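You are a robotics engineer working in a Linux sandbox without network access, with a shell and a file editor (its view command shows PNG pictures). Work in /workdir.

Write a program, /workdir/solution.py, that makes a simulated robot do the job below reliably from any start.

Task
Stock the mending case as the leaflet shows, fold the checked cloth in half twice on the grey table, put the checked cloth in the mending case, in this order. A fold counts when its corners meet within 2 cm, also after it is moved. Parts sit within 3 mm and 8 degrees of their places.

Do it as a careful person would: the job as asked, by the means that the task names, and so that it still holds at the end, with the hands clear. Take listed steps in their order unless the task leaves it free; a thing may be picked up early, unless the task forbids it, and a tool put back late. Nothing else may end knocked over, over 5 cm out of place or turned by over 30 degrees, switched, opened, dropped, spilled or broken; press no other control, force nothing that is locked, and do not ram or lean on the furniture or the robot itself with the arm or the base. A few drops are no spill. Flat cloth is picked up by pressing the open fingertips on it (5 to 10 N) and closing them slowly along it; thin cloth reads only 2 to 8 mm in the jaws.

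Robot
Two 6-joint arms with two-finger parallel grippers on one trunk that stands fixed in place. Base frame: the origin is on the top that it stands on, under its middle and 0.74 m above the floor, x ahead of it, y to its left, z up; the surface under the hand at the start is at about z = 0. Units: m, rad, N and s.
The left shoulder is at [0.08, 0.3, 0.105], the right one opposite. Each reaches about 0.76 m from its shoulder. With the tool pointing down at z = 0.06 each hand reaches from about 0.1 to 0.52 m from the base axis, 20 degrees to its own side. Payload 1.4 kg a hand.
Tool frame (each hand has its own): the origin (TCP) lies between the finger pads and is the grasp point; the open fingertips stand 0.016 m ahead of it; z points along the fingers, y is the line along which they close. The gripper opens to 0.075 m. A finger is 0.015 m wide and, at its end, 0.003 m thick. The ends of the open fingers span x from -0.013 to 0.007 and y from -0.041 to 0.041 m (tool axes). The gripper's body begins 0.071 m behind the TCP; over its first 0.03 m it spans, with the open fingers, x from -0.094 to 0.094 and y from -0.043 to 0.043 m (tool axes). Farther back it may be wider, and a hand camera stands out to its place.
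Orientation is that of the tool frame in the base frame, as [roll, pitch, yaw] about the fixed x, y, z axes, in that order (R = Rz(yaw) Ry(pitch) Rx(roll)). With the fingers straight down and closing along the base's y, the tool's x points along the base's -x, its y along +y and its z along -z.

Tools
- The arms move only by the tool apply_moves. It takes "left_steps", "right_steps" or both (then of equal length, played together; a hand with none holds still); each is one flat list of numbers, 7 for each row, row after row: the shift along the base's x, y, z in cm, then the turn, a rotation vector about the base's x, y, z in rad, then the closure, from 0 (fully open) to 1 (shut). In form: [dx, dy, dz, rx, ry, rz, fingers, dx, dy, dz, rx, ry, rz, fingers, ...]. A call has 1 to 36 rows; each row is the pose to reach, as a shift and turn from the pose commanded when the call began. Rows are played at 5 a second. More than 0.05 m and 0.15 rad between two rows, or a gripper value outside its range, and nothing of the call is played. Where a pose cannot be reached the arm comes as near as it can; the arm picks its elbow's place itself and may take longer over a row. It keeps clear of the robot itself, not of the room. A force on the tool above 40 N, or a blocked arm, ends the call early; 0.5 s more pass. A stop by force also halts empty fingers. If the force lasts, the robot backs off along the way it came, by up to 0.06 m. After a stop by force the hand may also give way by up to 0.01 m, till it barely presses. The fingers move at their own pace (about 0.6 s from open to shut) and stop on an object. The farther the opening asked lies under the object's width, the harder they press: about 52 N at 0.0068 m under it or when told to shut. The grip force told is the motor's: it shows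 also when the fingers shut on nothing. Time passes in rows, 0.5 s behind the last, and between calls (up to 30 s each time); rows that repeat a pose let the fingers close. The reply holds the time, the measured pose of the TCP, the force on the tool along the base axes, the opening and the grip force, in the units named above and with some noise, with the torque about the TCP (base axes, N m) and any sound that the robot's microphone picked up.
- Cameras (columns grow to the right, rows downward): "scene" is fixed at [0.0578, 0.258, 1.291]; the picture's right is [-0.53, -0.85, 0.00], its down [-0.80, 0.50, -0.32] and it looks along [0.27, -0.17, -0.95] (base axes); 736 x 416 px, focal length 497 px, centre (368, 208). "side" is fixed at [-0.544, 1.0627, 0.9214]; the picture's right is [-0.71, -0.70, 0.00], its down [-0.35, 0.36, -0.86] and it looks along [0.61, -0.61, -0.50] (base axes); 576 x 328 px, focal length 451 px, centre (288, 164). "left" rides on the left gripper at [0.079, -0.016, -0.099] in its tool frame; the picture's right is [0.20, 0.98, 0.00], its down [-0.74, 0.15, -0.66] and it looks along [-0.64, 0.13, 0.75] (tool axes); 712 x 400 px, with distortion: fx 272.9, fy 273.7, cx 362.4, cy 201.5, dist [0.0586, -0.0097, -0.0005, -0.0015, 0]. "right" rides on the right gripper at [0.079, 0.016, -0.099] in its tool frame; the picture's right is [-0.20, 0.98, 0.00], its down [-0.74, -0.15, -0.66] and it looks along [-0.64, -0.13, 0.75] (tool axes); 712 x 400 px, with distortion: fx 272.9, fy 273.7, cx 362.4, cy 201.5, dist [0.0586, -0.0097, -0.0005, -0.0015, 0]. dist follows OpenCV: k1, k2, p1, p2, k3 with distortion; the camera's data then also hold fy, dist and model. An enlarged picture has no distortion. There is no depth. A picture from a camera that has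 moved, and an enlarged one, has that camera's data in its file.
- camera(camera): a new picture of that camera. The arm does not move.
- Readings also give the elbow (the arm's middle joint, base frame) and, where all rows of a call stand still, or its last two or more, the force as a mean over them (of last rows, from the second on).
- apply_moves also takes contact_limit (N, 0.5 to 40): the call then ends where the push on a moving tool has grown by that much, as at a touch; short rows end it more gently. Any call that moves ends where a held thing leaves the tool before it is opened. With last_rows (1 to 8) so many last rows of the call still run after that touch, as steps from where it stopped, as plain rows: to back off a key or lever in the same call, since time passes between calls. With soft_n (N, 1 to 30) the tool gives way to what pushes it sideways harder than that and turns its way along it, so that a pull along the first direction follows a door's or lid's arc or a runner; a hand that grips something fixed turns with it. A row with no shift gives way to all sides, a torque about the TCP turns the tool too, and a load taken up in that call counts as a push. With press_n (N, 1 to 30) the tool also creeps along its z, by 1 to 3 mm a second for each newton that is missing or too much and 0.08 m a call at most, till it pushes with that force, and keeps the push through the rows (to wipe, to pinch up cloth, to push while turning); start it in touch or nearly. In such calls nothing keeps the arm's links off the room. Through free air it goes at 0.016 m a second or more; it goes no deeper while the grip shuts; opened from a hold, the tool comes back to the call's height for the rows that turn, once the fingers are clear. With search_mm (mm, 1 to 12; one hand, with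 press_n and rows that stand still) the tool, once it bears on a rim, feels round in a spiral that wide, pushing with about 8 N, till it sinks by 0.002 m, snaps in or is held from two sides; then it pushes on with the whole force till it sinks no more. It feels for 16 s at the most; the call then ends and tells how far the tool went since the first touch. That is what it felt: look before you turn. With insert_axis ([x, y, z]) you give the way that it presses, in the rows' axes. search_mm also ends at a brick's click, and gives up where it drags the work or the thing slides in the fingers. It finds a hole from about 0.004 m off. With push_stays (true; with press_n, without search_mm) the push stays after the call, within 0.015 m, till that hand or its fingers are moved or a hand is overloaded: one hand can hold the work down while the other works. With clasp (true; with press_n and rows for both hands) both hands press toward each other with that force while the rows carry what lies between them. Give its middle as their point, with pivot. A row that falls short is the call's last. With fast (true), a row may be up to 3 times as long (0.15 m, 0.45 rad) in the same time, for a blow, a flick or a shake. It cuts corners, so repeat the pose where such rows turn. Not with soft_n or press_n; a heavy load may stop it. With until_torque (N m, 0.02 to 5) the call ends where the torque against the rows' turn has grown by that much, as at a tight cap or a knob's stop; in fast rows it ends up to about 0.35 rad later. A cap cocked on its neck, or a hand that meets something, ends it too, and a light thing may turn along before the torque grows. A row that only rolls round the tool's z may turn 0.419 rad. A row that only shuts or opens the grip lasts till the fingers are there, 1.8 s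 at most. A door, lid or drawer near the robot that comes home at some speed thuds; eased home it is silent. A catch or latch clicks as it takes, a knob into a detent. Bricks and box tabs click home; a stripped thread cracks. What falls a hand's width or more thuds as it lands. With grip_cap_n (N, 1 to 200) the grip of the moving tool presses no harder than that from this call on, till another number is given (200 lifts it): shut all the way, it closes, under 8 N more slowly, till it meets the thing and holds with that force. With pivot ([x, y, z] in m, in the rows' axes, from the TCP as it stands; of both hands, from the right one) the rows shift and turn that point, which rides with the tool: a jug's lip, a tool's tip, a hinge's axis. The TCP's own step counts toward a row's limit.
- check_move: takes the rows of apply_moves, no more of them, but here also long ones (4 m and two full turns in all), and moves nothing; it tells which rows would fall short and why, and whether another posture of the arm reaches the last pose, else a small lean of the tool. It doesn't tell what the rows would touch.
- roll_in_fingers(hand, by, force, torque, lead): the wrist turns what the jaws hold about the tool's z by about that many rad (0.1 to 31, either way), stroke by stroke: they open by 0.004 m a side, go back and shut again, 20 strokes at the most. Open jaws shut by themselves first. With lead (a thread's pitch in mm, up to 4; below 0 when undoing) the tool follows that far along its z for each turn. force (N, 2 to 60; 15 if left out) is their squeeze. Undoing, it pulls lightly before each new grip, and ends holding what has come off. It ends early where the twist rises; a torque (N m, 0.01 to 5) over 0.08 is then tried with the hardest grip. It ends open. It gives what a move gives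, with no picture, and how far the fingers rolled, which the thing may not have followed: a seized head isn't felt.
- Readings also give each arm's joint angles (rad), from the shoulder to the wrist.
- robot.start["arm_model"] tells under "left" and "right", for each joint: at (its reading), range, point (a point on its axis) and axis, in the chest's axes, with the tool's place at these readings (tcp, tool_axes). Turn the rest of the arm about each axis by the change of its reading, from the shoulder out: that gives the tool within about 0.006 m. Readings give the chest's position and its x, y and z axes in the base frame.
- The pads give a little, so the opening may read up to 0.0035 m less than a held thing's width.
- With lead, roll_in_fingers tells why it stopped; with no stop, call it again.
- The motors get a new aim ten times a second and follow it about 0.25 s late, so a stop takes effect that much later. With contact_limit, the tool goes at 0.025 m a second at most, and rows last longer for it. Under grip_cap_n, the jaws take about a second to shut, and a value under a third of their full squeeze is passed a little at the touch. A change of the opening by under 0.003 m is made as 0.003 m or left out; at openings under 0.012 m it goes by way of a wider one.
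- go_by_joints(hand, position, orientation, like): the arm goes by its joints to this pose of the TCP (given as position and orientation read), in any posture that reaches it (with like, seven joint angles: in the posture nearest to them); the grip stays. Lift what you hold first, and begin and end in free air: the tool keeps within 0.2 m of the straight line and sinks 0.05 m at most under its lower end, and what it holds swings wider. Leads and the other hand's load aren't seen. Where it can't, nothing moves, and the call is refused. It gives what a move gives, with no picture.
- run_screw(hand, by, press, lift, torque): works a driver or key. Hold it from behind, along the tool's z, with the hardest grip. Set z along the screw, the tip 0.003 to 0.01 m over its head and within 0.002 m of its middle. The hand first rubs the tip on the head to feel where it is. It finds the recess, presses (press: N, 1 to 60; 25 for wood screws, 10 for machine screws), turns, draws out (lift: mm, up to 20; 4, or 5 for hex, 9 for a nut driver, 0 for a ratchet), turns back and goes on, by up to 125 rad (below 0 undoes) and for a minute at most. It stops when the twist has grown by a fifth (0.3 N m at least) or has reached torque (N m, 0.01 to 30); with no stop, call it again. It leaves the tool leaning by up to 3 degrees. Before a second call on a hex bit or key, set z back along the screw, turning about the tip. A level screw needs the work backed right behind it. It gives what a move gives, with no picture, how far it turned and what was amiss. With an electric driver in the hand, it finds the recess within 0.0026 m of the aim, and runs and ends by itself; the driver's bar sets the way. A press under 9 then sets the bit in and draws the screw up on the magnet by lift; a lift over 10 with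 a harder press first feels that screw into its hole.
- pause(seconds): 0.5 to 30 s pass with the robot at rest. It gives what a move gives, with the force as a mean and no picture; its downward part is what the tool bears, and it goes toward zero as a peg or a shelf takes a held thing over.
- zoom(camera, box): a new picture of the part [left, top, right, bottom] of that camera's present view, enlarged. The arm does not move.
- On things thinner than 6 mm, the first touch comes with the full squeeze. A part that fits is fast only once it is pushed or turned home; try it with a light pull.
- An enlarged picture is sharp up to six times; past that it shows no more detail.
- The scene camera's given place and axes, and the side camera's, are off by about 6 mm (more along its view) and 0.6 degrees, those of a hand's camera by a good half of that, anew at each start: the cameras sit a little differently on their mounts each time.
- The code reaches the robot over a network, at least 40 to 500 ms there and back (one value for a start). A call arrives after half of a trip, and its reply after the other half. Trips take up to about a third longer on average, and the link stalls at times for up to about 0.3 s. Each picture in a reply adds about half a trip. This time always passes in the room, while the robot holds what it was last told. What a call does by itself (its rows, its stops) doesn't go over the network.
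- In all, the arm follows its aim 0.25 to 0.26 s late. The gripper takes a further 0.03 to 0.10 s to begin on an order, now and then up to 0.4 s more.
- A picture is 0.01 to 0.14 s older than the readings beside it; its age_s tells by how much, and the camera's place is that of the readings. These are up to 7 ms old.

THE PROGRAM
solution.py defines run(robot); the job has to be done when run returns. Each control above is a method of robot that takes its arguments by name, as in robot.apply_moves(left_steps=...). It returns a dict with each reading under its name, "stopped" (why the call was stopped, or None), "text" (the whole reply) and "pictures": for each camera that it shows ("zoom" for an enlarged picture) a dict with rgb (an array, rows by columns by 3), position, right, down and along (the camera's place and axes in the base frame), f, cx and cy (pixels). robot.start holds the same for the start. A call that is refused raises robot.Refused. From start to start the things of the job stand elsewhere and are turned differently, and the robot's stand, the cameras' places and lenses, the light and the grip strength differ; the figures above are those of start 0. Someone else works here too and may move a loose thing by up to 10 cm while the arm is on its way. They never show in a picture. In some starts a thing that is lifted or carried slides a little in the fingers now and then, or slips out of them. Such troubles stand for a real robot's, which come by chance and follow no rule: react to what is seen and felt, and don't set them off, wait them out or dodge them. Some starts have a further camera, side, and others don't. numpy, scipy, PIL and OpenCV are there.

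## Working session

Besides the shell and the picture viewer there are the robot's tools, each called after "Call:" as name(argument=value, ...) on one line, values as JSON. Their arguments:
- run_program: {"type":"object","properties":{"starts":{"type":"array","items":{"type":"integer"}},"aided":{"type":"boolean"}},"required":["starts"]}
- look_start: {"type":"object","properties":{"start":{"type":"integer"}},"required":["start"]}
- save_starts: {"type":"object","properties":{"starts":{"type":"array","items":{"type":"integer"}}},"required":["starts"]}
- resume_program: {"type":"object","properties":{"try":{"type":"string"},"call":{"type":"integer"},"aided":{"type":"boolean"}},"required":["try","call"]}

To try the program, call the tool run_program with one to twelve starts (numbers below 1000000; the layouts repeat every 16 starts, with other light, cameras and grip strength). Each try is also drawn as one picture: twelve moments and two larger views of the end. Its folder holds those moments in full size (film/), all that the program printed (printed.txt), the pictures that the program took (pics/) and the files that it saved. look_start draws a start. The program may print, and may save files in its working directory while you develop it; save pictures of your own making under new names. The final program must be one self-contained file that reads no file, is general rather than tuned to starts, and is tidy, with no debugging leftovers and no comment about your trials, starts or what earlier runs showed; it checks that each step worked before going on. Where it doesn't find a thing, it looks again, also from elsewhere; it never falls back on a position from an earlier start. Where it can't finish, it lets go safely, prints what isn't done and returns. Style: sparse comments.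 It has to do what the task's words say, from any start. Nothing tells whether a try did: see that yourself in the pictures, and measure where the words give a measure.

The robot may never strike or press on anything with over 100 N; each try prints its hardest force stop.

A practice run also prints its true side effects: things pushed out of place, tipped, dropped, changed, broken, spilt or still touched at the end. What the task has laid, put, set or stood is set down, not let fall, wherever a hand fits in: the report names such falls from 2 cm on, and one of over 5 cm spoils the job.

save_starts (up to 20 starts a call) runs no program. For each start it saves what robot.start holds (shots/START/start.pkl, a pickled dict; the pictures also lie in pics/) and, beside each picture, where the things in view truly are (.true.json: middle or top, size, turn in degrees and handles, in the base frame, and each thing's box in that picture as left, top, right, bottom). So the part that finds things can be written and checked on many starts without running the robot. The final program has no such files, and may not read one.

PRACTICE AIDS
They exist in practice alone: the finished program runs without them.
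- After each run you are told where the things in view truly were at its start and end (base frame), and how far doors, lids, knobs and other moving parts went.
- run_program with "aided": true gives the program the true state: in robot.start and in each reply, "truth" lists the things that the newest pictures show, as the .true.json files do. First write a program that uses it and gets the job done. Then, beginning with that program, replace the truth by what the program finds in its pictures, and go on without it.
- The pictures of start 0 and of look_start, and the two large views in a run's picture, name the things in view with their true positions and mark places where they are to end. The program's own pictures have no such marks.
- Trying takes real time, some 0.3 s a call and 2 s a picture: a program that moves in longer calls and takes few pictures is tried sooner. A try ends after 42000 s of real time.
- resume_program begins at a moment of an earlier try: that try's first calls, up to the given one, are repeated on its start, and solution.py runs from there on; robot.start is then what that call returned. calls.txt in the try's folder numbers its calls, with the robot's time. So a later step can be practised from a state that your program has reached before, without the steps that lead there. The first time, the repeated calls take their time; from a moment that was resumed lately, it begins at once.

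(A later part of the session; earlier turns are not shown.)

```bash
cd /workdir && sed -i "s#f='src/7_cloth.py'#f='7_cloth.py'#" e.py && python3 e.py && python3 bx.py x/var.py x/c18.py && cat > lf <<'EOF'
#!/usr/bin/env python3
"""lf N: one compact block per run: corner offsets per stage"""
import sys,os,re,numpy as np
rs=sorted(os.listdir('/workdir/runs')); rs=rs[-int(sys.argv[1]):] if len(sys.argv[1])<3 else [r for r in rs if re.match(sys.argv[1],r)]
s=lambda v:','.join(str(int(x)) for x in v)
for r in rs:
    out=[]
    for l in open(f'/workdir/runs/{r}/log.txt'):
        w=l.split()[2:]
        if not w: continue
        if w[0]=='now' and w[1] not in ('hanging','trailing','aimed'):
            C=np.array([x.split(',') for x in w[2:6]],float); d=np.linalg.norm(C[:,None]-C,axis=-1)
            if d[0,3]>120: continue
            if d[0,1]>120: out.append(f"{w[1][:2]} L{s((C[3]-C[0])[:2])}z{int(C[3,2])} R{s((C[2]-C[1])[:2])}z{int(C[2,2])}|")
            else: out.append(f"{w[1][:2]} "+' '.join(f"{s((C[i]-C[1])[:2])}z{int(C[i,2])}" for i in (2,3,0))+'|')
        elif w[0]=='cloth' and w[1]=='sheet':
            m=re.search(r'\[([^\]]*)\] ([\d.]+) \| (.*) \| max (\d+) (\S+)',l)
            if int(m[4]): out.append(f"[{'x'.join(x[:-1] for x in m[1].split())} {m[2]} {m[3] if '@' not in m[3] else ''} MAX {m[4]} top {int(float(m[5])*1000)}]\n  ")
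        elif w[0] in ('GAP','CRASH','VAR','REFUSED','NOTE','TROUBLE'): out.append(' '.join(w)[:230]+'|')
    print(r,' '.join(out).strip())
EOF
chmod +x lf; ./lf 3
```

```text
2147 lines
095_start2 VAR {'shut': 0.001, 'skew': 0.003}| GAP 2.2 2.8| do L-21,-6z11 R-15,0z8| wi L-10,-6z6 R-1,1z5| op L-10,-6z6 R-1,1z5| fl L-8,-7z3 R11,2z3| [178x337 0.92 03:-3,-6 z1,4 12:10,2 z1,1 MAX 10 top 17]
   [344x178 0.90 03:-7,3 z1,4 12:3,-11 z1,1 MAX 11 top 17]
   pr L-5,-1z3 R3,-11z1| sh L-8,-2z24 R1,-11z1| GAP 9.0 2.8| do 1,-11z1 14,-4z38 28,-4z12| wi -1,-12z2 5,-10z29 29,-7z25| op -1,-12z1 6,-7z29 24,-4z26| op -1,-12z1 -4,-12z4 2,-9z12| op 0,-12z1 -4,-13z3 2,-11z12| [169x180 0.92  MAX 15 top 20]
096_start9 VAR {'stretch': 0, 'skew': 0.003}| GAP 2.0 2.7| do L-23,-5z13 R-15,4z11| wi L-8,-3z4 R6,5z2| op L-8,-3z4 R6,5z2| fl L-2,-2z3 R14,6z1| [177x334 0.93 03:-2,-3 z1,3 12:12,6 z1,1 MAX 13 top 18]
   [339x180 0.91 03:-3,2 z1,3 12:6,-12 z1,1 MAX 13 top 17]
   pr L-3,0z3 R6,-12z1| sh L7,3z10 R12,-23z1| GAP 3.2 4.1| do 13,-25z1 27,-18z23 24,-20z13| wi 14,-25z1 3,-27z22 22,-25z18| op 14,-25z1 -5,-29z14 20,-26z18| op 15,-25z1 -9,-31z10 5,-29z12| op 15,-23z1 -9,-31z10 5,-30z10| [175x185 0.92  MAX 33 top 18]
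097_start45 VAR {'shut': 0.001, 'stretch': 0, 'skew': 0.003}| GAP 2.7 2.7| do L-22,-8z11 R-18,3z10| wi L-11,-7z5 R0,3z4| op L-11,-7z5 R0,3z4| fl L-7,-7z2 R9,3z3| [177x341 0.91 03:-3,-6 z1,3 12:9,3 z1,1 MAX 9 top 18]
   [336x177 0.92 03:-6,3 z1,3 12:2,-9 z1,1 MAX 9 top 17]
   pr L-6,1z3 R2,-9z1| sh L-5,3z10 R0,-7z1| GAP 3.2 9.0| do 2,-10z1 11,1z20 23,1z12| wi -2,-10z1 -2,-3z24 10,-3z23| op -1,-10z1 -10,-2z20 9,-3z21| op -1,-10z1 -14,-2z18 -8,-6z13| op -1,-10z1 -18,-8z14 -8,-9z12| [177x181 0.88  MAX 23 top 24]
```

Call:
run_program(starts=[2,29,9,45,0,61], aided=true)

```text
start 2: the program ran to its end; ended at 240 s after 149 calls; force stops 0; side effects: none; picture: runs/098_start2/film.png
truly, at the start (base frame, m): cotton spool middle [0.306, -0.59, 0.017], turned 42.0 degrees; cotton spool middle [0.118, -0.582, 0.017], turned -128.0 degrees; cotton spool middle [0.396, -0.587, 0.017], turned -150.0 degrees; cotton spool middle [-0.015, -0.398, 0.017], turned 23.0 degrees; cotton spool middle [0.114, -0.524, 0.017], turned 66.0 degrees; pin pot middle [0.403, -0.642, 0.013], turned 72.0 degrees; thimble middle [0.24, -0.616, 0.011], turned 137.0 degrees; needle tube middle [0.537, -0.478, 0.031], turned -17.0 degrees; tape measure middle [0.127, -0.659, 0.008], turned 171.0 degrees; checked cloth middle [0.277, -0.04, 0.001], its own corners [[0.059, 0.07, 0.002], [0.166, -0.246, 0.001], [0.483, -0.146, 0.001], [0.377, 0.17, 0.001]], 100% lying open; grey table top [0.298, -0.17, 0.0], turned -90.0 degrees; mending case top [0.391, -0.392, 0.005], turned -90.0 degrees; mending case middle [0.348, -0.392, 0.017], turned -90.0 degrees; mending kit leaflet middle [0.613, -0.023, 0.143], turned -88.0 degrees
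truly, at the end (base frame, m): cotton spool middle [0.306, -0.59, 0.017], turned 42.0 degrees; cotton spool middle [0.118, -0.582, 0.017], turned -128.0 degrees; cotton spool middle [0.396, -0.587, 0.017], turned -150.0 degrees; cotton spool middle [-0.015, -0.398, 0.017], turned 23.0 degrees; cotton spool middle [0.114, -0.524, 0.017], turned 66.0 degrees; pin pot middle [0.403, -0.642, 0.013], turned 72.0 degrees; thimble middle [0.24, -0.616, 0.011], turned 137.0 degrees; needle tube middle [0.537, -0.478, 0.031], turned -17.0 degrees; tape measure middle [0.127, -0.659, 0.008], turned 171.0 degrees; checked cloth middle [0.334, -0.002, 0.005], its own corners [[0.274, -0.093, 0.012], [0.277, -0.088, 0.001], [0.274, -0.093, 0.002], [0.262, -0.096, 0.012]], 28% lying open; grey table top [0.298, -0.17, 0.0], turned -90.0 degrees; mending case top [0.391, -0.392, 0.005], turned -90.0 degrees; mending case middle [0.348, -0.392, 0.017], turned -90.0 degrees; mending kit leaflet middle [0.613, -0.023, 0.143], turned -88.0 degrees

start 29: the program ran to its end; ended at 251 s after 150 calls; force stops 0; side effects: none; picture: runs/098_start29/film.png
truly, at the start (base frame, m): cotton spool middle [0.056, -0.473, 0.017], turned -27.0 degrees; cotton spool middle [0.288, -0.62, 0.017], turned 107.0 degrees; cotton spool middle [0.468, -0.498, 0.017], turned 150.0 degrees; cotton spool middle [0.14, -0.47, 0.017], turned 128.0 degrees; cotton spool middle [0.198, -0.545, 0.017], turned -156.0 degrees; pin pot middle [0.396, -0.567, 0.013], turned 113.0 degrees; thimble middle [0.585, -0.343, 0.011], turned 150.0 degrees; needle tube middle [0.487, -0.581, 0.031], turned -117.0 degrees; tape measure middle [0.256, -0.475, 0.008], turned 70.0 degrees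; checked cloth middle [0.334, 0.066, 0.001], its own corners [[0.168, 0.244, 0.002], [0.159, -0.089, 0.001], [0.491, -0.105, 0.001], [0.5, 0.229, 0.001]], 100% lying open; grey table top [0.298, -0.07, 0.0], turned -90.0 degrees; mending case top [0.391, -0.292, 0.005], turned -90.0 degrees; mending kit leaflet middle [0.613, 0.055, 0.143], turned -87.0 degrees
truly, at the end (base frame, m): cotton spool middle [0.056, -0.473, 0.017], turned -27.0 degrees; cotton spool middle [0.288, -0.62, 0.017], turned 107.0 degrees; cotton spool middle [0.468, -0.498, 0.017], turned 150.0 degrees; cotton spool middle [0.14, -0.47, 0.017], turned 128.0 degrees; cotton spool middle [0.198, -0.545, 0.017], turned -156.0 degrees; pin pot middle [0.396, -0.567, 0.013], turned 113.0 degrees; thimble middle [0.585, -0.343, 0.011], turned 150.0 degrees; needle tube middle [0.487, -0.581, 0.031], turned -117.0 degrees; tape measure middle [0.256, -0.475, 0.008], turned 70.0 degrees; checked cloth middle [0.343, 0.064, 0.005], its own corners [[0.299, -0.032, 0.009], [0.279, -0.018, 0.001], [0.28, -0.03, 0.001], [0.281, -0.035, 0.011]], 28% lying open; grey table top [0.298, -0.07, 0.0], turned -90.0 degrees; mending case top [0.391, -0.292, 0.005], turned -90.0 degrees; mending case middle [0.348, -0.292, 0.017], turned -90.0 degrees; mending kit leaflet middle [0.613, 0.055, 0.143], turned -87.0 degrees

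start 9: the program ran to its end; ended at 278 s after 148 calls; force stops 0; side effects: none; picture: runs/098_start9/film.png
truly, at the start (base frame, m): cotton spool middle [0.367, -0.557, 0.017], turned -92.0 degrees; cotton spool middle [0.422, -0.606, 0.017], turned 103.0 degrees; cotton spool middle [0.454, -0.67, 0.017], turned 170.0 degrees; cotton spool middle [0.14, -0.508, 0.017], turned 2.0 degrees; cotton spool middle [0.188, -0.489, 0.017], turned 12.0 degrees; pin pot middle [0.661, -0.443, 0.013], turned 84.0 degrees; thimble middle [0.395, -0.515, 0.011], turned 91.0 degrees; needle tube middle [0.45, -0.559, 0.031], turned -173.0 degrees; tape measure middle [0.298, -0.525, 0.008], turned -175.0 degrees; checked cloth middle [0.336, 0.042, 0.001], its own corners [[0.105, 0.118, 0.002], [0.256, -0.179, 0.001], [0.555, -0.034, 0.001], [0.404, 0.264, 0.001]], 100% lying open; grey table top [0.348, -0.12, 0.0], turned -90.0 degrees; mending case top [0.441, -0.342, 0.005], turned -90.0 degrees; mending kit leaflet middle [0.66, 0.069, 0.143], turned -92.0 degrees; mending case middle [0.398, -0.342, 0.017], turned -90.0 degrees
truly, at the end (base frame, m): cotton spool middle [0.367, -0.557, 0.017], turned -92.0 degrees; cotton spool middle [0.422, -0.606, 0.017], turned 103.0 degrees; cotton spool middle [0.454, -0.67, 0.017], turned 170.0 degrees; cotton spool middle [0.14, -0.508, 0.017], turned 2.0 degrees; cotton spool middle [0.188, -0.489, 0.017], turned 12.0 degrees; pin pot middle [0.661, -0.443, 0.013], turned 84.0 degrees; thimble middle [0.395, -0.515, 0.011], turned 91.0 degrees; needle tube middle [0.45, -0.559, 0.031], turned -173.0 degrees; tape measure middle [0.298, -0.525, 0.008], turned -175.0 degrees; checked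 cloth middle [0.327, 0.034, 0.005], its own corners [[0.263, -0.044, 0.014], [0.254, -0.04, 0.001], [0.248, -0.037, 0.001], [0.242, -0.032, 0.016]], 27% lying open; grey table top [0.348, -0.12, 0.0], turned -90.0 degrees; mending case top [0.441, -0.342, 0.005], turned -90.0 degrees; mending case middle [0.398, -0.342, 0.017], turned -90.0 degrees; mending kit leaflet middle [0.66, 0.069, 0.143], turned -92.0 degrees

start 45: the program ran to its end; ended at 255 s after 154 calls; force stops 0; side effects: none; picture: runs/098_start45/film.png
truly, at the start (base frame, m): cotton spool middle [0.056, -0.473, 0.017], turned -27.0 degrees; cotton spool middle [0.288, -0.62, 0.017], turned 107.0 degrees; cotton spool middle [0.468, -0.498, 0.017], turned 150.0 degrees; cotton spool middle [0.14, -0.47, 0.017], turned 128.0 degrees; cotton spool middle [0.198, -0.545, 0.017], turned -156.0 degrees; pin pot middle [0.396, -0.567, 0.013], turned 113.0 degrees; thimble middle [0.585, -0.343, 0.011], turned 150.0 degrees; needle tube middle [0.487, -0.581, 0.031], turned -117.0 degrees; tape measure middle [0.256, -0.475, 0.008], turned 70.0 degrees; checked cloth middle [0.334, 0.066, 0.001], its own corners [[0.168, 0.244, 0.002], [0.159, -0.089, 0.001], [0.491, -0.105, 0.001], [0.5, 0.229, 0.001]], 100% lying open; grey table top [0.298, -0.07, 0.0], turned -90.0 degrees; mending case top [0.391, -0.292, 0.005], turned -90.0 degrees; mending kit leaflet middle [0.613, 0.055, 0.143], turned -87.0 degrees
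truly, at the end (base frame, m): cotton spool middle [0.056, -0.473, 0.017], turned -27.0 degrees; cotton spool middle [0.288, -0.62, 0.017], turned 107.0 degrees; cotton spool middle [0.468, -0.498, 0.017], turned 150.0 degrees; pin pot middle [0.396, -0.567, 0.013], turned 113.0 degrees; thimble middle [0.585, -0.343, 0.011], turned 150.0 degrees; needle tube middle [0.487, -0.581, 0.031], turned -117.0 degrees; tape measure middle [0.256, -0.475, 0.008], turned 70.0 degrees; checked cloth middle [0.338, 0.082, 0.005], its own corners [[0.281, -0.007, 0.019], [0.284, -0.01, 0.001], [0.282, -0.012, 0.003], [0.273, -0.005, 0.016]], 26% lying open; grey table top [0.298, -0.07, 0.0], turned -90.0 degrees; mending case top [0.391, -0.292, 0.005], turned -90.0 degrees; mending case middle [0.348, -0.292, 0.017], turned -90.0 degrees; mending kit leaflet middle [0.613, 0.055, 0.143], turned -87.0 degrees

start 0: the program ran to its end; ended at 415 s after 202 calls; force stops 0; side effects: none; picture: runs/098_start0/film.png
truly, at the start (base frame, m): cotton spool middle [0.608, -0.289, 0.017], turned -85.0 degrees; cotton spool middle [0.57, -0.341, 0.017], turned -99.0 degrees; cotton spool middle [0.171, -0.197, 0.017], turned 55.0 degrees; cotton spool middle [0.337, -0.315, 0.017], turned 88.0 degrees; cotton spool middle [0.617, -0.213, 0.017], turned -111.0 degrees; pin pot middle [0.293, -0.381, 0.013], turned 149.0 degrees; thimble middle [0.333, -0.47, 0.011], turned -112.0 degrees; needle tube middle [0.398, -0.299, 0.031], turned 33.0 degrees; tape measure middle [0.475, -0.467, 0.008], turned -158.0 degrees; checked cloth middle [0.386, 0.232, 0.001], its own corners [[0.227, 0.417, 0.002], [0.205, 0.084, 0.001], [0.536, 0.055, 0.001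], [0.559, 0.388, 0.001]], 100% lying open; grey table top [0.348, 0.08, 0.0], turned -90.0 degrees; mending case top [0.441, -0.142, 0.005], turned -90.0 degrees; mending case middle [0.398, -0.142, 0.017], turned -90.0 degrees; mending kit leaflet middle [0.647, 0.203, 0.143], turned -90.0 degrees
truly, at the end (base frame, m): cotton spool middle [0.608, -0.289, 0.017], turned -85.0 degrees; cotton spool middle [0.57, -0.341, 0.017], turned -99.0 degrees; cotton spool middle [0.171, -0.197, 0.017], turned 55.0 degrees; cotton spool middle [0.337, -0.315, 0.017], turned 88.0 degrees; cotton spool middle [0.617, -0.213, 0.017], turned -111.0 degrees; pin pot middle [0.293, -0.381, 0.013], turned 149.0 degrees; needle tube middle [0.398, -0.299, 0.031], turned 33.0 degrees; tape measure middle [0.475, -0.467, 0.008], turned -158.0 degrees; checked cloth middle [0.343, 0.163, 0.005], its own corners [[0.28, 0.068, 0.018], [0.289, 0.069, 0.001], [0.284, 0.073, 0.002], [0.278, 0.087, 0.01]], 26% lying open; grey table top [0.348, 0.08, 0.0], turned -90.0 degrees; mending case top [0.441, -0.142, 0.005], turned -90.0 degrees; mending case middle [0.398, -0.142, 0.017], turned -90.0 degrees; mending kit leaflet middle [0.647, 0.203, 0.143], turned -90.0 degrees

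start 61: the program ran to its end; ended at 256 s after 153 calls; force stops 0; side effects: none; picture: runs/098_start61/film.png
truly, at the start (base frame, m): cotton spool middle [0.056, -0.473, 0.017], turned -27.0 degrees; cotton spool middle [0.288, -0.62, 0.017], turned 107.0 degrees; cotton spool middle [0.468, -0.498, 0.017], turned 150.0 degrees; cotton spool middle [0.14, -0.47, 0.017], turned 128.0 degrees; cotton spool middle [0.198, -0.545, 0.017], turned -156.0 degrees; pin pot middle [0.396, -0.567, 0.013], turned 113.0 degrees; thimble middle [0.585, -0.343, 0.011], turned 150.0 degrees; needle tube middle [0.487, -0.581, 0.031], turned -117.0 degrees; tape measure middle [0.256, -0.475, 0.008], turned 70.0 degrees; checked cloth middle [0.334, 0.066, 0.001], its own corners [[0.168, 0.244, 0.002], [0.159, -0.089, 0.001], [0.491, -0.105, 0.001], [0.5, 0.229, 0.001]], 100% lying open; grey table top [0.298, -0.07, 0.0], turned -90.0 degrees; mending case top [0.391, -0.292, 0.005], turned -90.0 degrees; mending kit leaflet middle [0.613, 0.055, 0.143], turned -87.0 degrees
truly, at the end (base frame, m): cotton spool middle [0.056, -0.473, 0.017], turned -27.0 degrees; cotton spool middle [0.288, -0.62, 0.017], turned 107.0 degrees; cotton spool middle [0.468, -0.498, 0.017], turned 150.0 degrees; cotton spool middle [0.14, -0.47, 0.017], turned 128.0 degrees; cotton spool middle [0.198, -0.545, 0.017], turned -156.0 degrees; pin pot middle [0.396, -0.567, 0.013], turned 113.0 degrees; thimble middle [0.585, -0.343, 0.011], turned 150.0 degrees; needle tube middle [0.487, -0.581, 0.031], turned -117.0 degrees; tape measure middle [0.256, -0.475, 0.008], turned 70.0 degrees; checked cloth middle [0.344, 0.073, 0.005], its own corners [[0.269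, -0.014, 0.014], [0.267, -0.01, 0.001], [0.264, -0.003, 0.002], [0.264, -0.002, 0.007]], 27% lying open; grey table top [0.298, -0.07, 0.0], turned -90.0 degrees; mending case top [0.391, -0.292, 0.005], turned -90.0 degrees; mending case middle [0.348, -0.292, 0.017], turned -90.0 degrees; mending kit leaflet middle [0.613, 0.055, 0.143], turned -87.0 degrees
```

```bash
cd /workdir && ./lf 6
```

```text
098_start0 VAR {'along': -0.005, 'skew': 0.008, 'short': 0.021, 'arc': ((0.026, 0.045), (0.016, 0.03), (0.012, 0.025))}| GAP 2.6 2.2| do L-32,-8z9 R-28,-1z7| wi L-17,-8z3 R-15,-2z4| op L-17,-8z3 R-15,-2z4| fl L-8,-8z3 R-7,-2z2| [344x168 0.93 03:-8,-9 z1,3 12:-7,-2 z1,2 MAX 12 top 15]
   [345x170 0.92 03:-12,-1 z1,3 12:-7,4 z1,2 MAX 12 top 15]
   [343x169 0.93 03:-9,8 z1,3 12:-2,8 z1,2 MAX 12 top 15]
   [343x170 0.93 03:-9,9 z1,3 12:-2,8 z1,2 MAX 12 top 15]
   pr L-9,8z3 R-2,8z2| sh L-4,8z8 R-2,7z2| GAP 3.6 7.2| do -4,6z2 14,26z25 21,12z13| wi -5,5z3 4,16z21 20,9z19| op -5,4z2 -7,19z14 12,14z25| op -5,4z2 -12,17z12 -6,3z21| op -5,4z2 -11,18z10 -9,-1z18| [173x171 0.93  MAX 22 top 24]
098_start2 VAR {'along': -0.005, 'skew': 0.011}| GAP 2.8 2.5| do L-22,-10z11 R-23,-1z7| wi L-9,-10z5 R-8,-1z5| op L-9,-10z5 R-8,-1z5| fl L-6,-9z3 R2,-1z3| [175x341 0.92 03:-2,-10 z1,3 12:2,-1 z2,3 MAX 10 top 17]
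   [348x176 0.90 03:-10,1 z1,4 12:-1,-2 z1,2 MAX 10 top 16]
   pr L-9,-2z3 R-1,-2z2| sh L0,1z17 R-2,-2z2| GAP 3.4 3.1| do -1,-4z2 8,5z26 15,4z12| wi -3,-5z2 9,10z34 17,0z19| op -3,-4z2 -12,-5z15 9,1z19| op -3,-5z2 -14,-8z13 -1,-4z13| op -3,-5z2 -15,-8z12 -3,-5z12| [172x177 0.92  MAX 20 top 23]
098_start29 VAR {'along': -0.005, 'skew': 0.011}| GAP 2.6 2.7| do L-22,-11z12 R-23,-2z9| wi L-6,-10z4 R-4,-2z4| op L-6,-10z4 R-4,-2z4| fl L3,-10z3 R8,0z1| [176x338 0.92 03:2,-10 z1,2 12:7,-1 z1,1 MAX 10 top 18]
   [344x179 0.90 03:-10,-3 z1,2 12:-1,-6 z1,1 MAX 10 top 16]
   pr L-10,-2z2 R-1,-6z1| sh L0,-2z15 R-1,-7z1| GAP 8.3 2.9| do 2,-12z1 32,0z26 29,5z25| wi 1,-12z5 10,-11z21 24,-2z20| op 1,-12z1 9,-9z21 20,-7z10| op 2,-12z1 4,-15z13 21,-11z10| op 1,-12z1 2,-17z11 20,-14z9| [171x185 0.92  MAX 25 top 20]
098_start45 VAR {'along': -0.008, 'skew': 0.016}| GAP 2.7 2.7| do L-26,-12z11 R-32,-4z9| wi L-13,-12z4 R-17,-5z5| op L-13,-12z4 R-17,-5z5| fl L-8,-12z3 R-7,-4z2| [348x171 0.91 03:-7,-13 z1,3 12:-7,-4 z1,3 MAX 14 top 15]
   [343x172 0.92 03:-14,5 z1,3 12:-5,6 z1,3 MAX 15 top 15]
   pr L-13,3z3 R-5,6z3| sh L1,-1z7 R-1,3z3| GAP 3.5 2.7| do 1,0z3 12,15z16 78,30z10| wi -2,-1z2 7,17z25 77,33z16| op -3,-1z3 2,13z22 39,23z48| op -3,-1z3 -9,7z19 47,27z31| op -2,-2z3 -11,6z16 -3,3z19| [168x179 0.91  MAX 19 top 25]
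098_start61 VAR {'along': -0.005, 'skew': 0.008, 'short': 0.021, 'arc': ((0.026, 0.045), (0.016, 0.03), (0.012, 0.025))}| GAP 2.7 2.7| do L-32,-9z9 R-28,-1z7| wi L-19,-10z4 R-18,-1z4| op L-19,-10z4 R-18,-1z4| fl L-17,-10z2 R-20,-1z2| [342x170 0.94 03:-14,-10 z1,3 12:-18,-1 z1,2 MAX 18 top 15]
   [343x171 0.94 03:-11,13 z1,3 12:-2,17 z1,2 MAX 17 top 15]
   pr L-9,11z3 R-2,17z2| sh L0,9z26 R-3,15z2| GAP 3.6 3.3| do -5,12z3 14,14z33 24,3z13| wi -5,8z1 2,10z23 23,1z24| op -4,7z2 -4,9z10 17,0z20| op -4,6z2 -4,6z8 2,-3z15| op -3,7z2 -3,8z7 2,-4z14| [170x174 0.94  MAX 17 top 24]
098_start9 VAR {'along': -0.008, 'skew': 0.016}| GAP 2.0 2.2| do L-22,-11z11 R-31,-4z11| wi L-9,-12z6 R-12,-4z4| op L-9,-12z6 R-12,-4z4| fl L-7,-12z3 R-3,-4z2| [344x174 0.91 03:-3,-13 z1,3 12:-4,-4 z1,2 MAX 13 top 15]
   [347x176 0.91 03:-12,1 z1,3 12:-4,3 z1,2 MAX 12 top 15]
   pr L-12,-2z2 R-4,3z2| sh L-1,7z12 R-6,4z3| GAP 3.2 3.6| do -6,2z1 22,14z24 23,7z25| wi -7,3z6 8,10z32 9,1z33| op -7,3z2 10,13z35 11,5z36| op -7,3z2 28,9z20 61,4z7| op -6,3z1 -12,8z16 9,-4z14| [174x171 0.92  MAX 24 top 25]
```

```bash
cd /workdir && cp src/7_cloth.py old/7_cloth_v4.py
cat > e.py <<'EOF'
from ed import *
f='7_cloth.py'
sub(f,"short=.019, skew=.018, along=-.001,","")
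sub(f,"""    LAYERS, INSETS, SPLAYS = 1, (.021, .021), (.15, .15)
""","""    LAYERS, INSETS, SPLAYS = 1, (.021, .021), (.15, .15)
    SHORT, SKEW, ALONG = .021, .012, .005
""")
sub(f,"T['skew']","self.SKEW"); sub(f,"- T['along']","+ self.ALONG"); sub(f,"T['short']","self.SHORT")
sub(f,"class SecondFold(Fold):","""class SecondFold(FirstFold):
    LAYERS, INSETS, SPLAYS = 2, (.03, .027), (.6, .55)
    SHORT, SKEW, ALONG = .021, 0, 0


class OldFold(Fold):""")
sub(f,"""        self.splays = dict(zip(self.arms, self.SPLAYS))
        self.go((.035, .31, 1), (.075, .28, .8), (.2, .16, .3))
        dev_now(self.rig, 'trailing')  #D""","""        self.splays = dict(zip(self.arms, self.SPLAYS))
        self.go((.035, .31, 1), (.075, .28, .8), (.2, .16, .3))
        dev_now(self.rig, 'trailing'); dev_look(self.arms)  #D""")
EOF
python3 e.py; cat x/c13.py; cat > x/c13.py <<'EOF'

def run(robot):
  try:
    f,rig=resume(robot); T.update(now=1,room=1,look=1)
    fold=SecondFold(rig,f.sheet); fold.within_reach(.75); f.sheet=fold.make(f.beside); f.survey(); save_state(f,rig,'fold2')
  except Exception as e: dev('CRASH',repr(e),[(x.name,x.lineno) for x in traceback.extract_tb(e.__traceback__)])
EOF
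python3 rb.py "098*" ready2 x/c13.py
```

```text
def run(robot):
  try:
    f,rig=resume(robot); T.update(now=1)
    f.sheet=SecondFold(rig,f.sheet).make(f.beside); f.survey(); save_state(f,rig,'fold2')
  except Exception as e: dev('CRASH',repr(e),[(x.name,x.lineno) for x in traceback.extract_tb(e.__traceback__)])
098_start0:ready2:148 098_start2:ready2:95 098_start29:ready2:96 098_start45:ready2:100 098_start61:ready2:99 098_start9:ready2:94 2138 lines
```

Call:
resume_program(try="098_start29", call=96, aided=true)

```text
start 29: the program ran to its end; ended at 227 s after 40 calls; force stops 0; side effects: pressing cloth is still touched; picture: runs/099_start29/film.png
truly, at the start (base frame, m): cotton spool middle [0.056, -0.473, 0.017], turned -27.0 degrees; cotton spool middle [0.288, -0.62, 0.017], turned 107.0 degrees; cotton spool middle [0.468, -0.498, 0.017], turned 150.0 degrees; cotton spool middle [0.14, -0.47, 0.017], turned 128.0 degrees; cotton spool middle [0.198, -0.545, 0.017], turned -156.0 degrees; pin pot middle [0.396, -0.567, 0.013], turned 113.0 degrees; thimble middle [0.585, -0.343, 0.011], turned 150.0 degrees; needle tube middle [0.487, -0.581, 0.031], turned -117.0 degrees; tape measure middle [0.256, -0.475, 0.008], turned 70.0 degrees; checked cloth middle [0.334, 0.066, 0.001], its own corners [[0.168, 0.244, 0.002], [0.159, -0.089, 0.001], [0.491, -0.105, 0.001], [0.5, 0.229, 0.001]], 100% lying open; grey table top [0.298, -0.07, 0.0], turned -90.0 degrees; mending case top [0.391, -0.292, 0.005], turned -90.0 degrees; mending kit leaflet middle [0.613, 0.055, 0.143], turned -87.0 degrees
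truly, at the end (base frame, m): cotton spool middle [0.056, -0.473, 0.017], turned -27.0 degrees; cotton spool middle [0.288, -0.62, 0.017], turned 107.0 degrees; cotton spool middle [0.468, -0.498, 0.017], turned 150.0 degrees; cotton spool middle [0.14, -0.47, 0.017], turned 128.0 degrees; cotton spool middle [0.198, -0.545, 0.017], turned -156.0 degrees; pin pot middle [0.396, -0.567, 0.013], turned 113.0 degrees; thimble middle [0.585, -0.343, 0.011], turned 150.0 degrees; needle tube middle [0.487, -0.581, 0.031], turned -117.0 degrees; tape measure middle [0.256, -0.475, 0.008], turned 70.0 degrees; checked cloth middle [0.367, 0.116, 0.012], its own corners [[0.454, 0.083, 0.002], [0.469, 0.096, 0.001], [0.455, 0.065, 0.007], [0.446, 0.091, 0.013]], 23% lying open; grey table top [0.298, -0.07, 0.0], turned -90.0 degrees; mending case top [0.391, -0.292, 0.005], turned -90.0 degrees; mending kit leaflet middle [0.613, 0.055, 0.143], turned -87.0 degrees; mending case middle [0.348, -0.292, 0.017], turned -90.0 degrees
```

```bash
cd /workdir && ./ln 1 | cut -c1-170; python3 wv.py "099*" 5 380 "n>10"
```

```text
== 099_start29
corner l pinch
corner r pinch 0:2,-2,1 3:-8,-5,2
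TIGHT r ['run', 'make', 'take_up', 'pinch'] 5 [0.42 -0.15 0.05] own 212 range 0.61
now pressed 458,-25,1 124,-28,1 123,-34,1 448,-27,2 | 435,102,-1 442,2,3
TIGHT r ['make', 'take_up', 'pinch', 'squeeze'] 3 [0.43 -0.15 0.04] own 210 range 0.56
now shut 453,-20,3 143,-24,2 140,-30,1 452,-10,8 | 440,101,-1 441,2,3
TIGHT r ['take_up', 'pinch', 'go', 'carry'] 7 [0.43 -0.15 0.05] own 211 range 0.58
GAP 3.5 8.1
now hanging 480,49,333 489,77,23 487,64,27 469,61,338 | 460,161,333 462,68,331
now trailing 289,45,150 462,93,1 445,67,12 283,59,159 | 275,160,165 274,66,161
corner l aim_at_other_end
corner r aim_at_other_end 1:-6,13,1 2:-24,-15,10
held r0:26,-9,18 r3:8,-6,16 gaps 3.2 2.6
now aimed 371,44,51 462,94,1 445,66,10 368,58,62 | 362,160,63 362,66,66
corner l aim_at_other_end
corner r aim_at_other_end 0:-31,-21,23 1:-3,4,1 2:-18,-25,10
held r0:26,-8,18 r1:32,-44,42 r2:41,-19,22 r3:8,-5,17 gaps 3.2 2.6
now aimed 441,77,23 469,102,1 454,73,10 433,87,36 | 392,173,40 426,89,42
CRASH Trouble('the right arm is too short') [('run', 2137), ('make', 1833), ('settle', 1778), ('settle', 1033), ('quiver', 1029), ('follow', 1016), ('play', 1167)]
pictures 13 views 12
12
```

View /workdir/v/a.png

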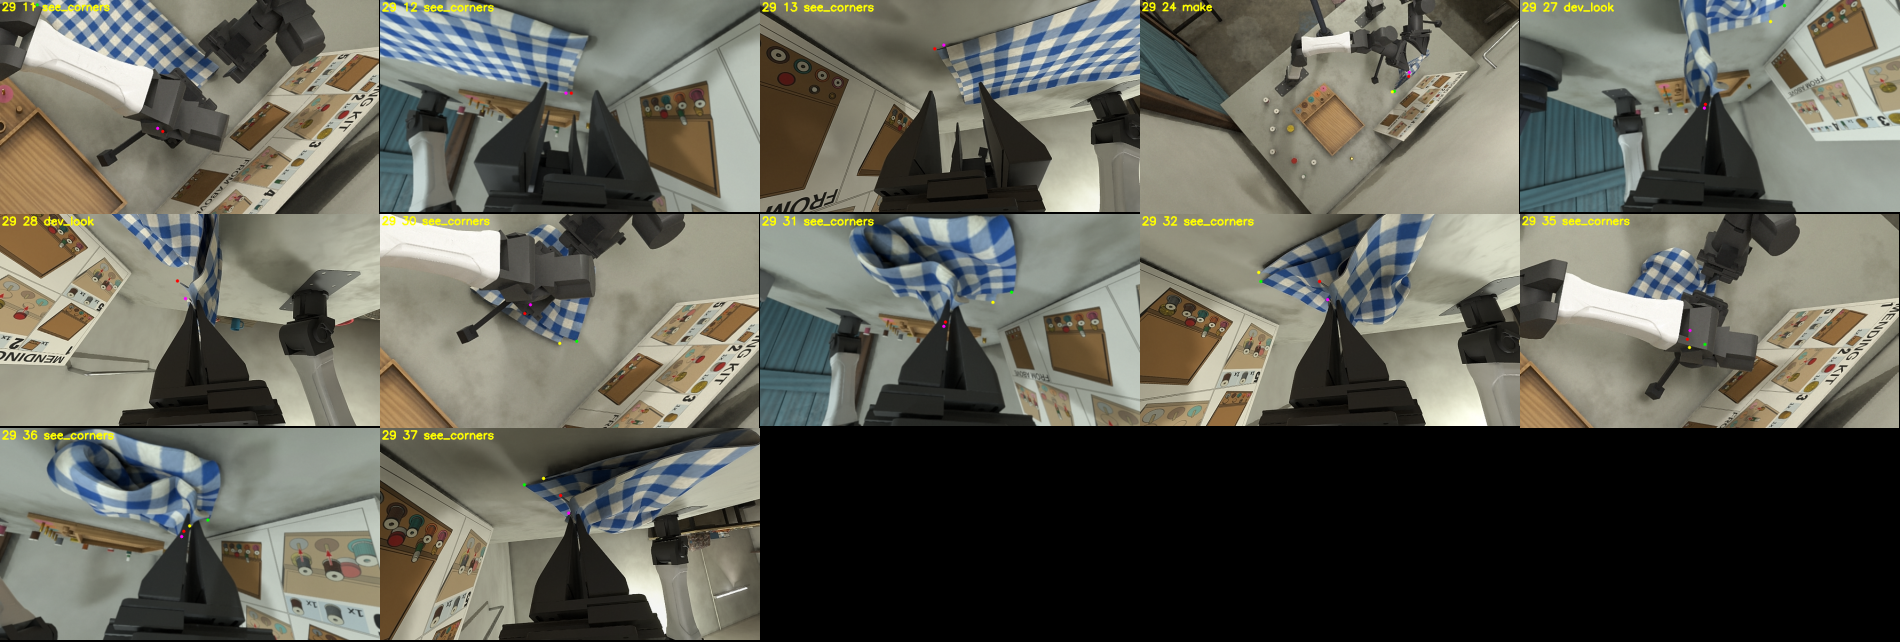

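```bash
cd /workdir && cat > wz.py <<'EOF'
"""wz.py RUNGLOB cols width expr [half]: crops round the true corners 0 and 3"""
from devlib import *
ims=[]; half=int(sys.argv[5]) if sys.argv[5:] else 110
for d in sorted(glob.glob(f'/workdir/runs/{sys.argv[1]}'),key=lambda d:int(d.split('start')[1])):
    cnt={}; tcase=truecase(int(d.split('start')[1]))
    for m in runviews(d.split('/')[-1]):
        who=[w for w in m['who'] if not w.startswith('<')][-1]; cam=m['camera']; k=cnt[who]=cnt.get(who,-1)+1; n=m['n']
        if eval(sys.argv[4]):
            im=cv2.imread(m['file']); h,w=im.shape[:2]
            for c in m['truth']:
                if 'own_corners' in c:
                    uv=load(m).project(apply(m['case']@inverse(tcase),c['own_corners'])); mid=uv[[0,3]].mean(0); s=int(sys.argv[3])/2/half
                    im=cv2.warpAffine(im,np.c_[np.eye(2)*s,(half-mid)*s],(int(sys.argv[3]),)*2,flags=cv2.INTER_CUBIC)
                    for p,col in zip(uv,((0,0,255),(0,255,0),(0,255,255),(255,0,255))): dots(im,(p-mid+half)*s,col,2)
                    cv2.putText(im,f"{d.split('start')[1]} {n} {who[:6]} {cam[0]}",(3,16),0,.5,(0,255,255),1); ims.append(im)
mont(ims,'v/a.png',int(sys.argv[2]),int(sys.argv[3])); print(len(ims))
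EOF
python3 wz.py "098*" 6 280 "who=='stroke_open' or who=='leave' and k>1" 130 | tail -1
```

```text
36
```

View /workdir/v/a.png

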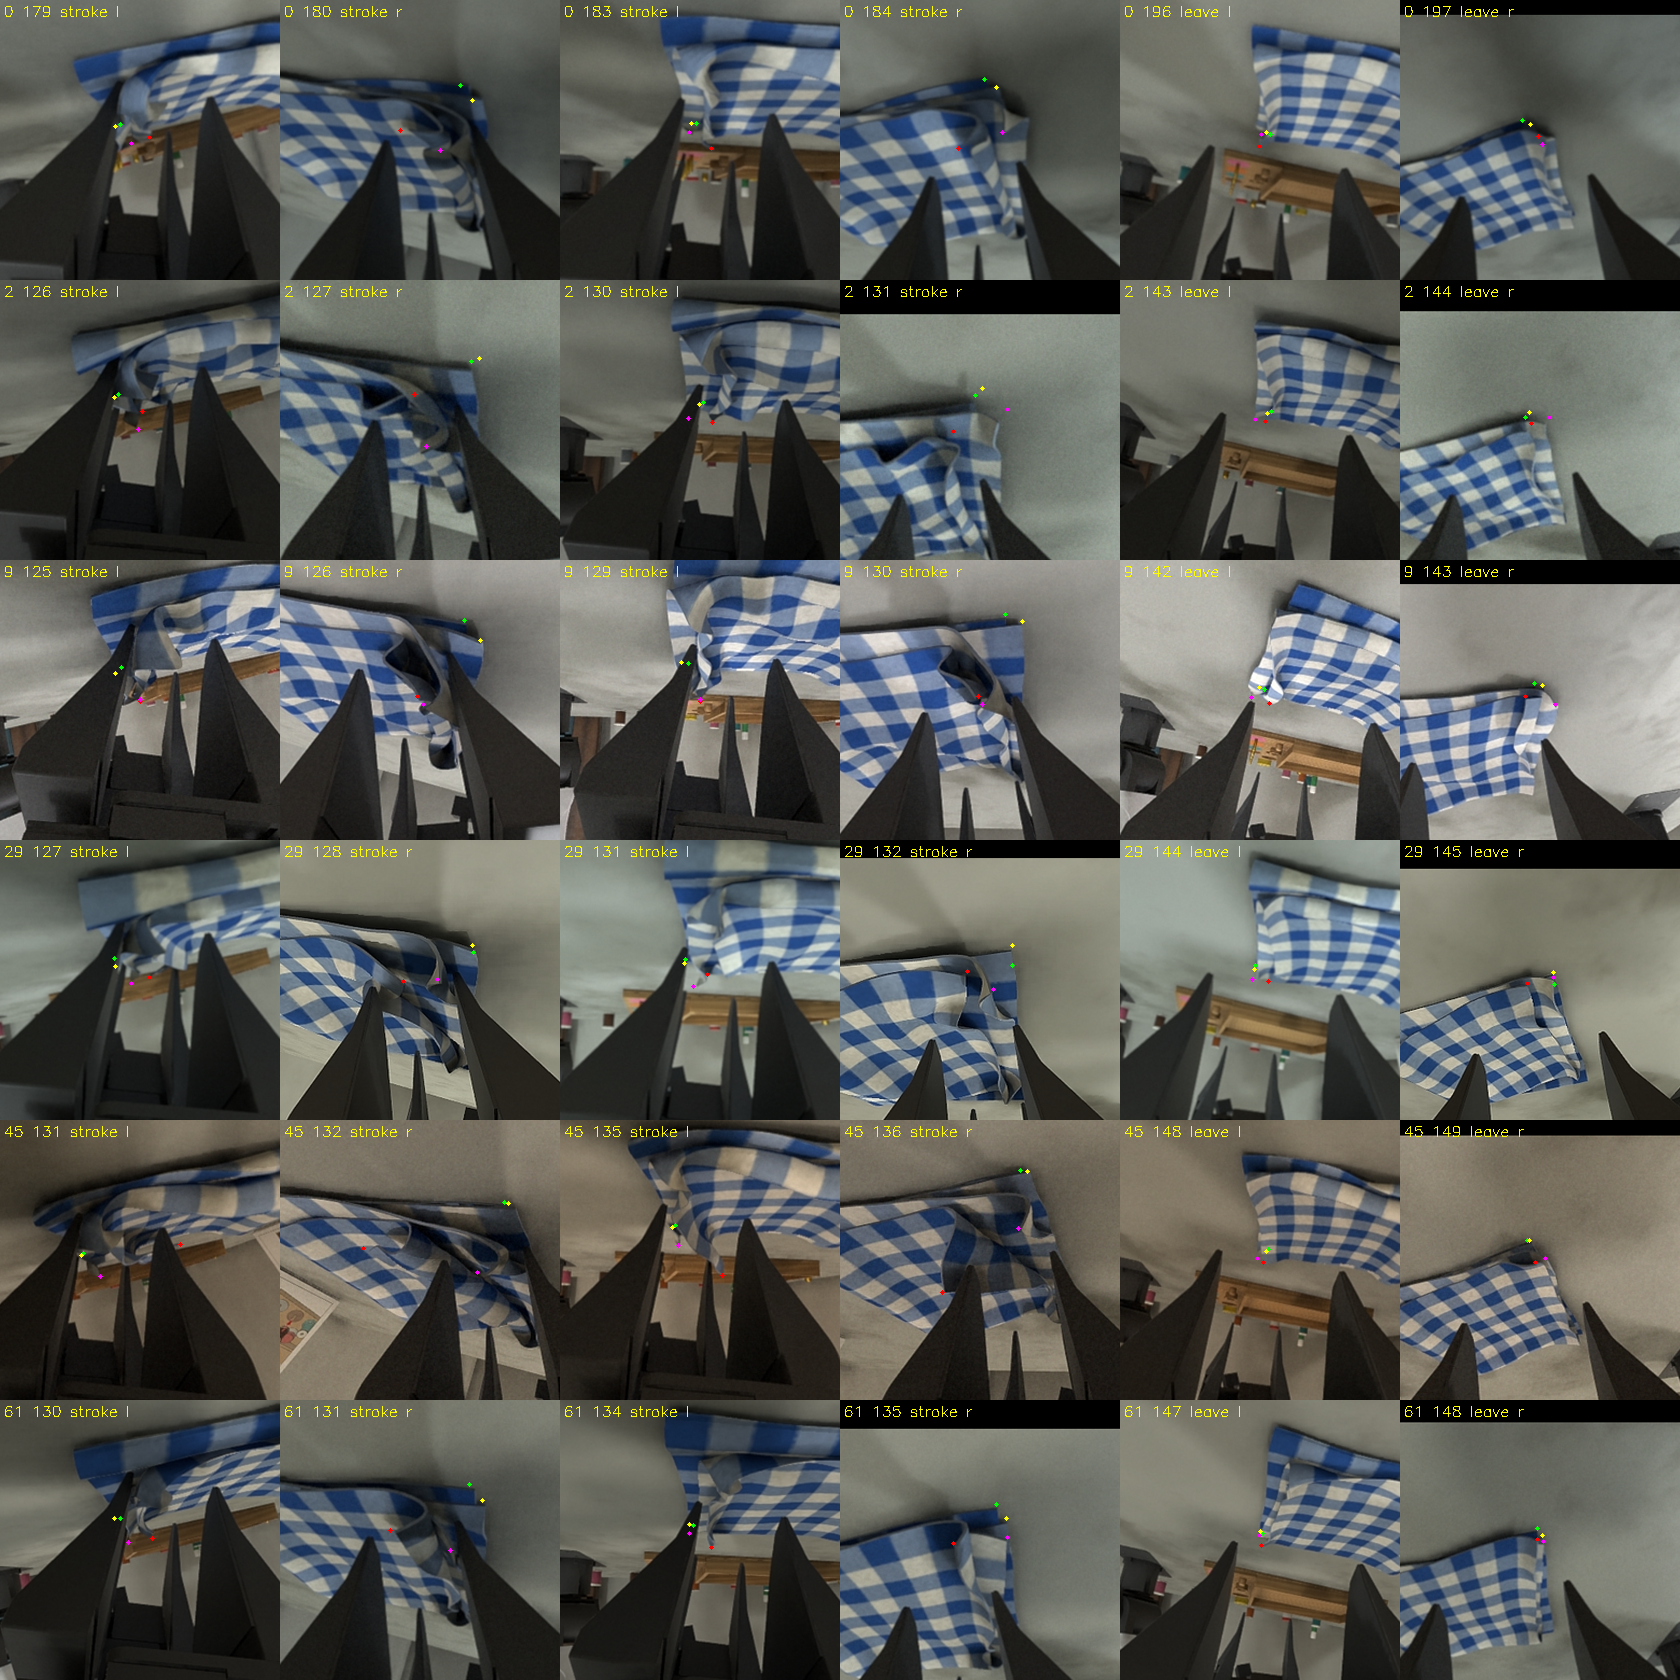

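```bash
cd /workdir; grep -n "class SecondFold" -A32 old/7_cloth_v3.py; grep -n "def fold" -A8 old/7_cloth_v3.py; grep -l crimp x/*.py
```

```text
253:class SecondFold(Fold):
254-    """The far end is turned over onto the near one. The left hand has the corners, the right one the first fold."""
255-    LAYERS, INSETS, SPLAYS = 2, (.027, .03), (.6, .55)
256-
257-    def make(self, beside):
258-        self.take_up()
259-        self.go((.03, .08))
260-        self.square_up(beside + [.28, .16, 0])
261-        self.splays = dict(zip(self.arms, (.68, .44)))
262-        self.go((-.14, .17, .3), (-.18, .17, .5), (-.09, .12, .3), (-.06, .05, .3))
263-        self.aim_at_other_end(-1)
264-        self.corners = {arm: corner + land * self.onward + T['side'] * Y for (arm, corner), land in zip(self.corners.items(), T['land'])}
265-        self.go((-.025, .04, .3), (-.004, .016, .35))
266-        self.settle(0, .01, .35)
267-        dev_now(self.rig, 'down')  #D
268-        self.stroke_open()
269-        self.leave()
270-        return Sheet(pose(np.mean([*self.corners.values()], 0) + (CLOTH / 4 - .02) * X), [CLOTH / 2, CLOTH / 2])
271-
272-    def stroke_open(self):
273-        """Let go of the pinched ridge, which now lies folded back, and stroke it flat."""
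274-        self.rig.play({arm: ([shifted(arm.goal, .003 * Z)] * 3, .02) for arm in self.arms})
275-        self.rig.carry({arm: [shifted(arm.goal, height * Z - back * self.onward) for back, height in ((.008, .006), (.012, .03))]
276-                        for arm in self.arms}, .006)
277-        dev_now(self.rig, 'open')  #D
278-        self.stroke(-.014, 1, .055)
279-        self.insets[self.rig.left] = .014
280-        self.stroke(-.02, 1, .055)
281-
282-
283-class Folder:
284-    """Folds the cloth and lays it in the case."""
285-
386:    def fold(self, kind):
387-        if kind is FirstFold:
388-            self.arrange(self.beside + [.3, .16, 0], X, X)
389-        else:
390-            self.arrange(self.beside + [.28, .125, 0], -Y, X)
391-        fold = kind(self.rig, self.sheet)
392-        if not fold.within_reach(.75):
393-            raise Trouble('the cloth is out of reach')
394-        dev('splays', *fold.splays.values()); save_state(self, self.rig, f'ready{kind.LAYERS}')  #D
```

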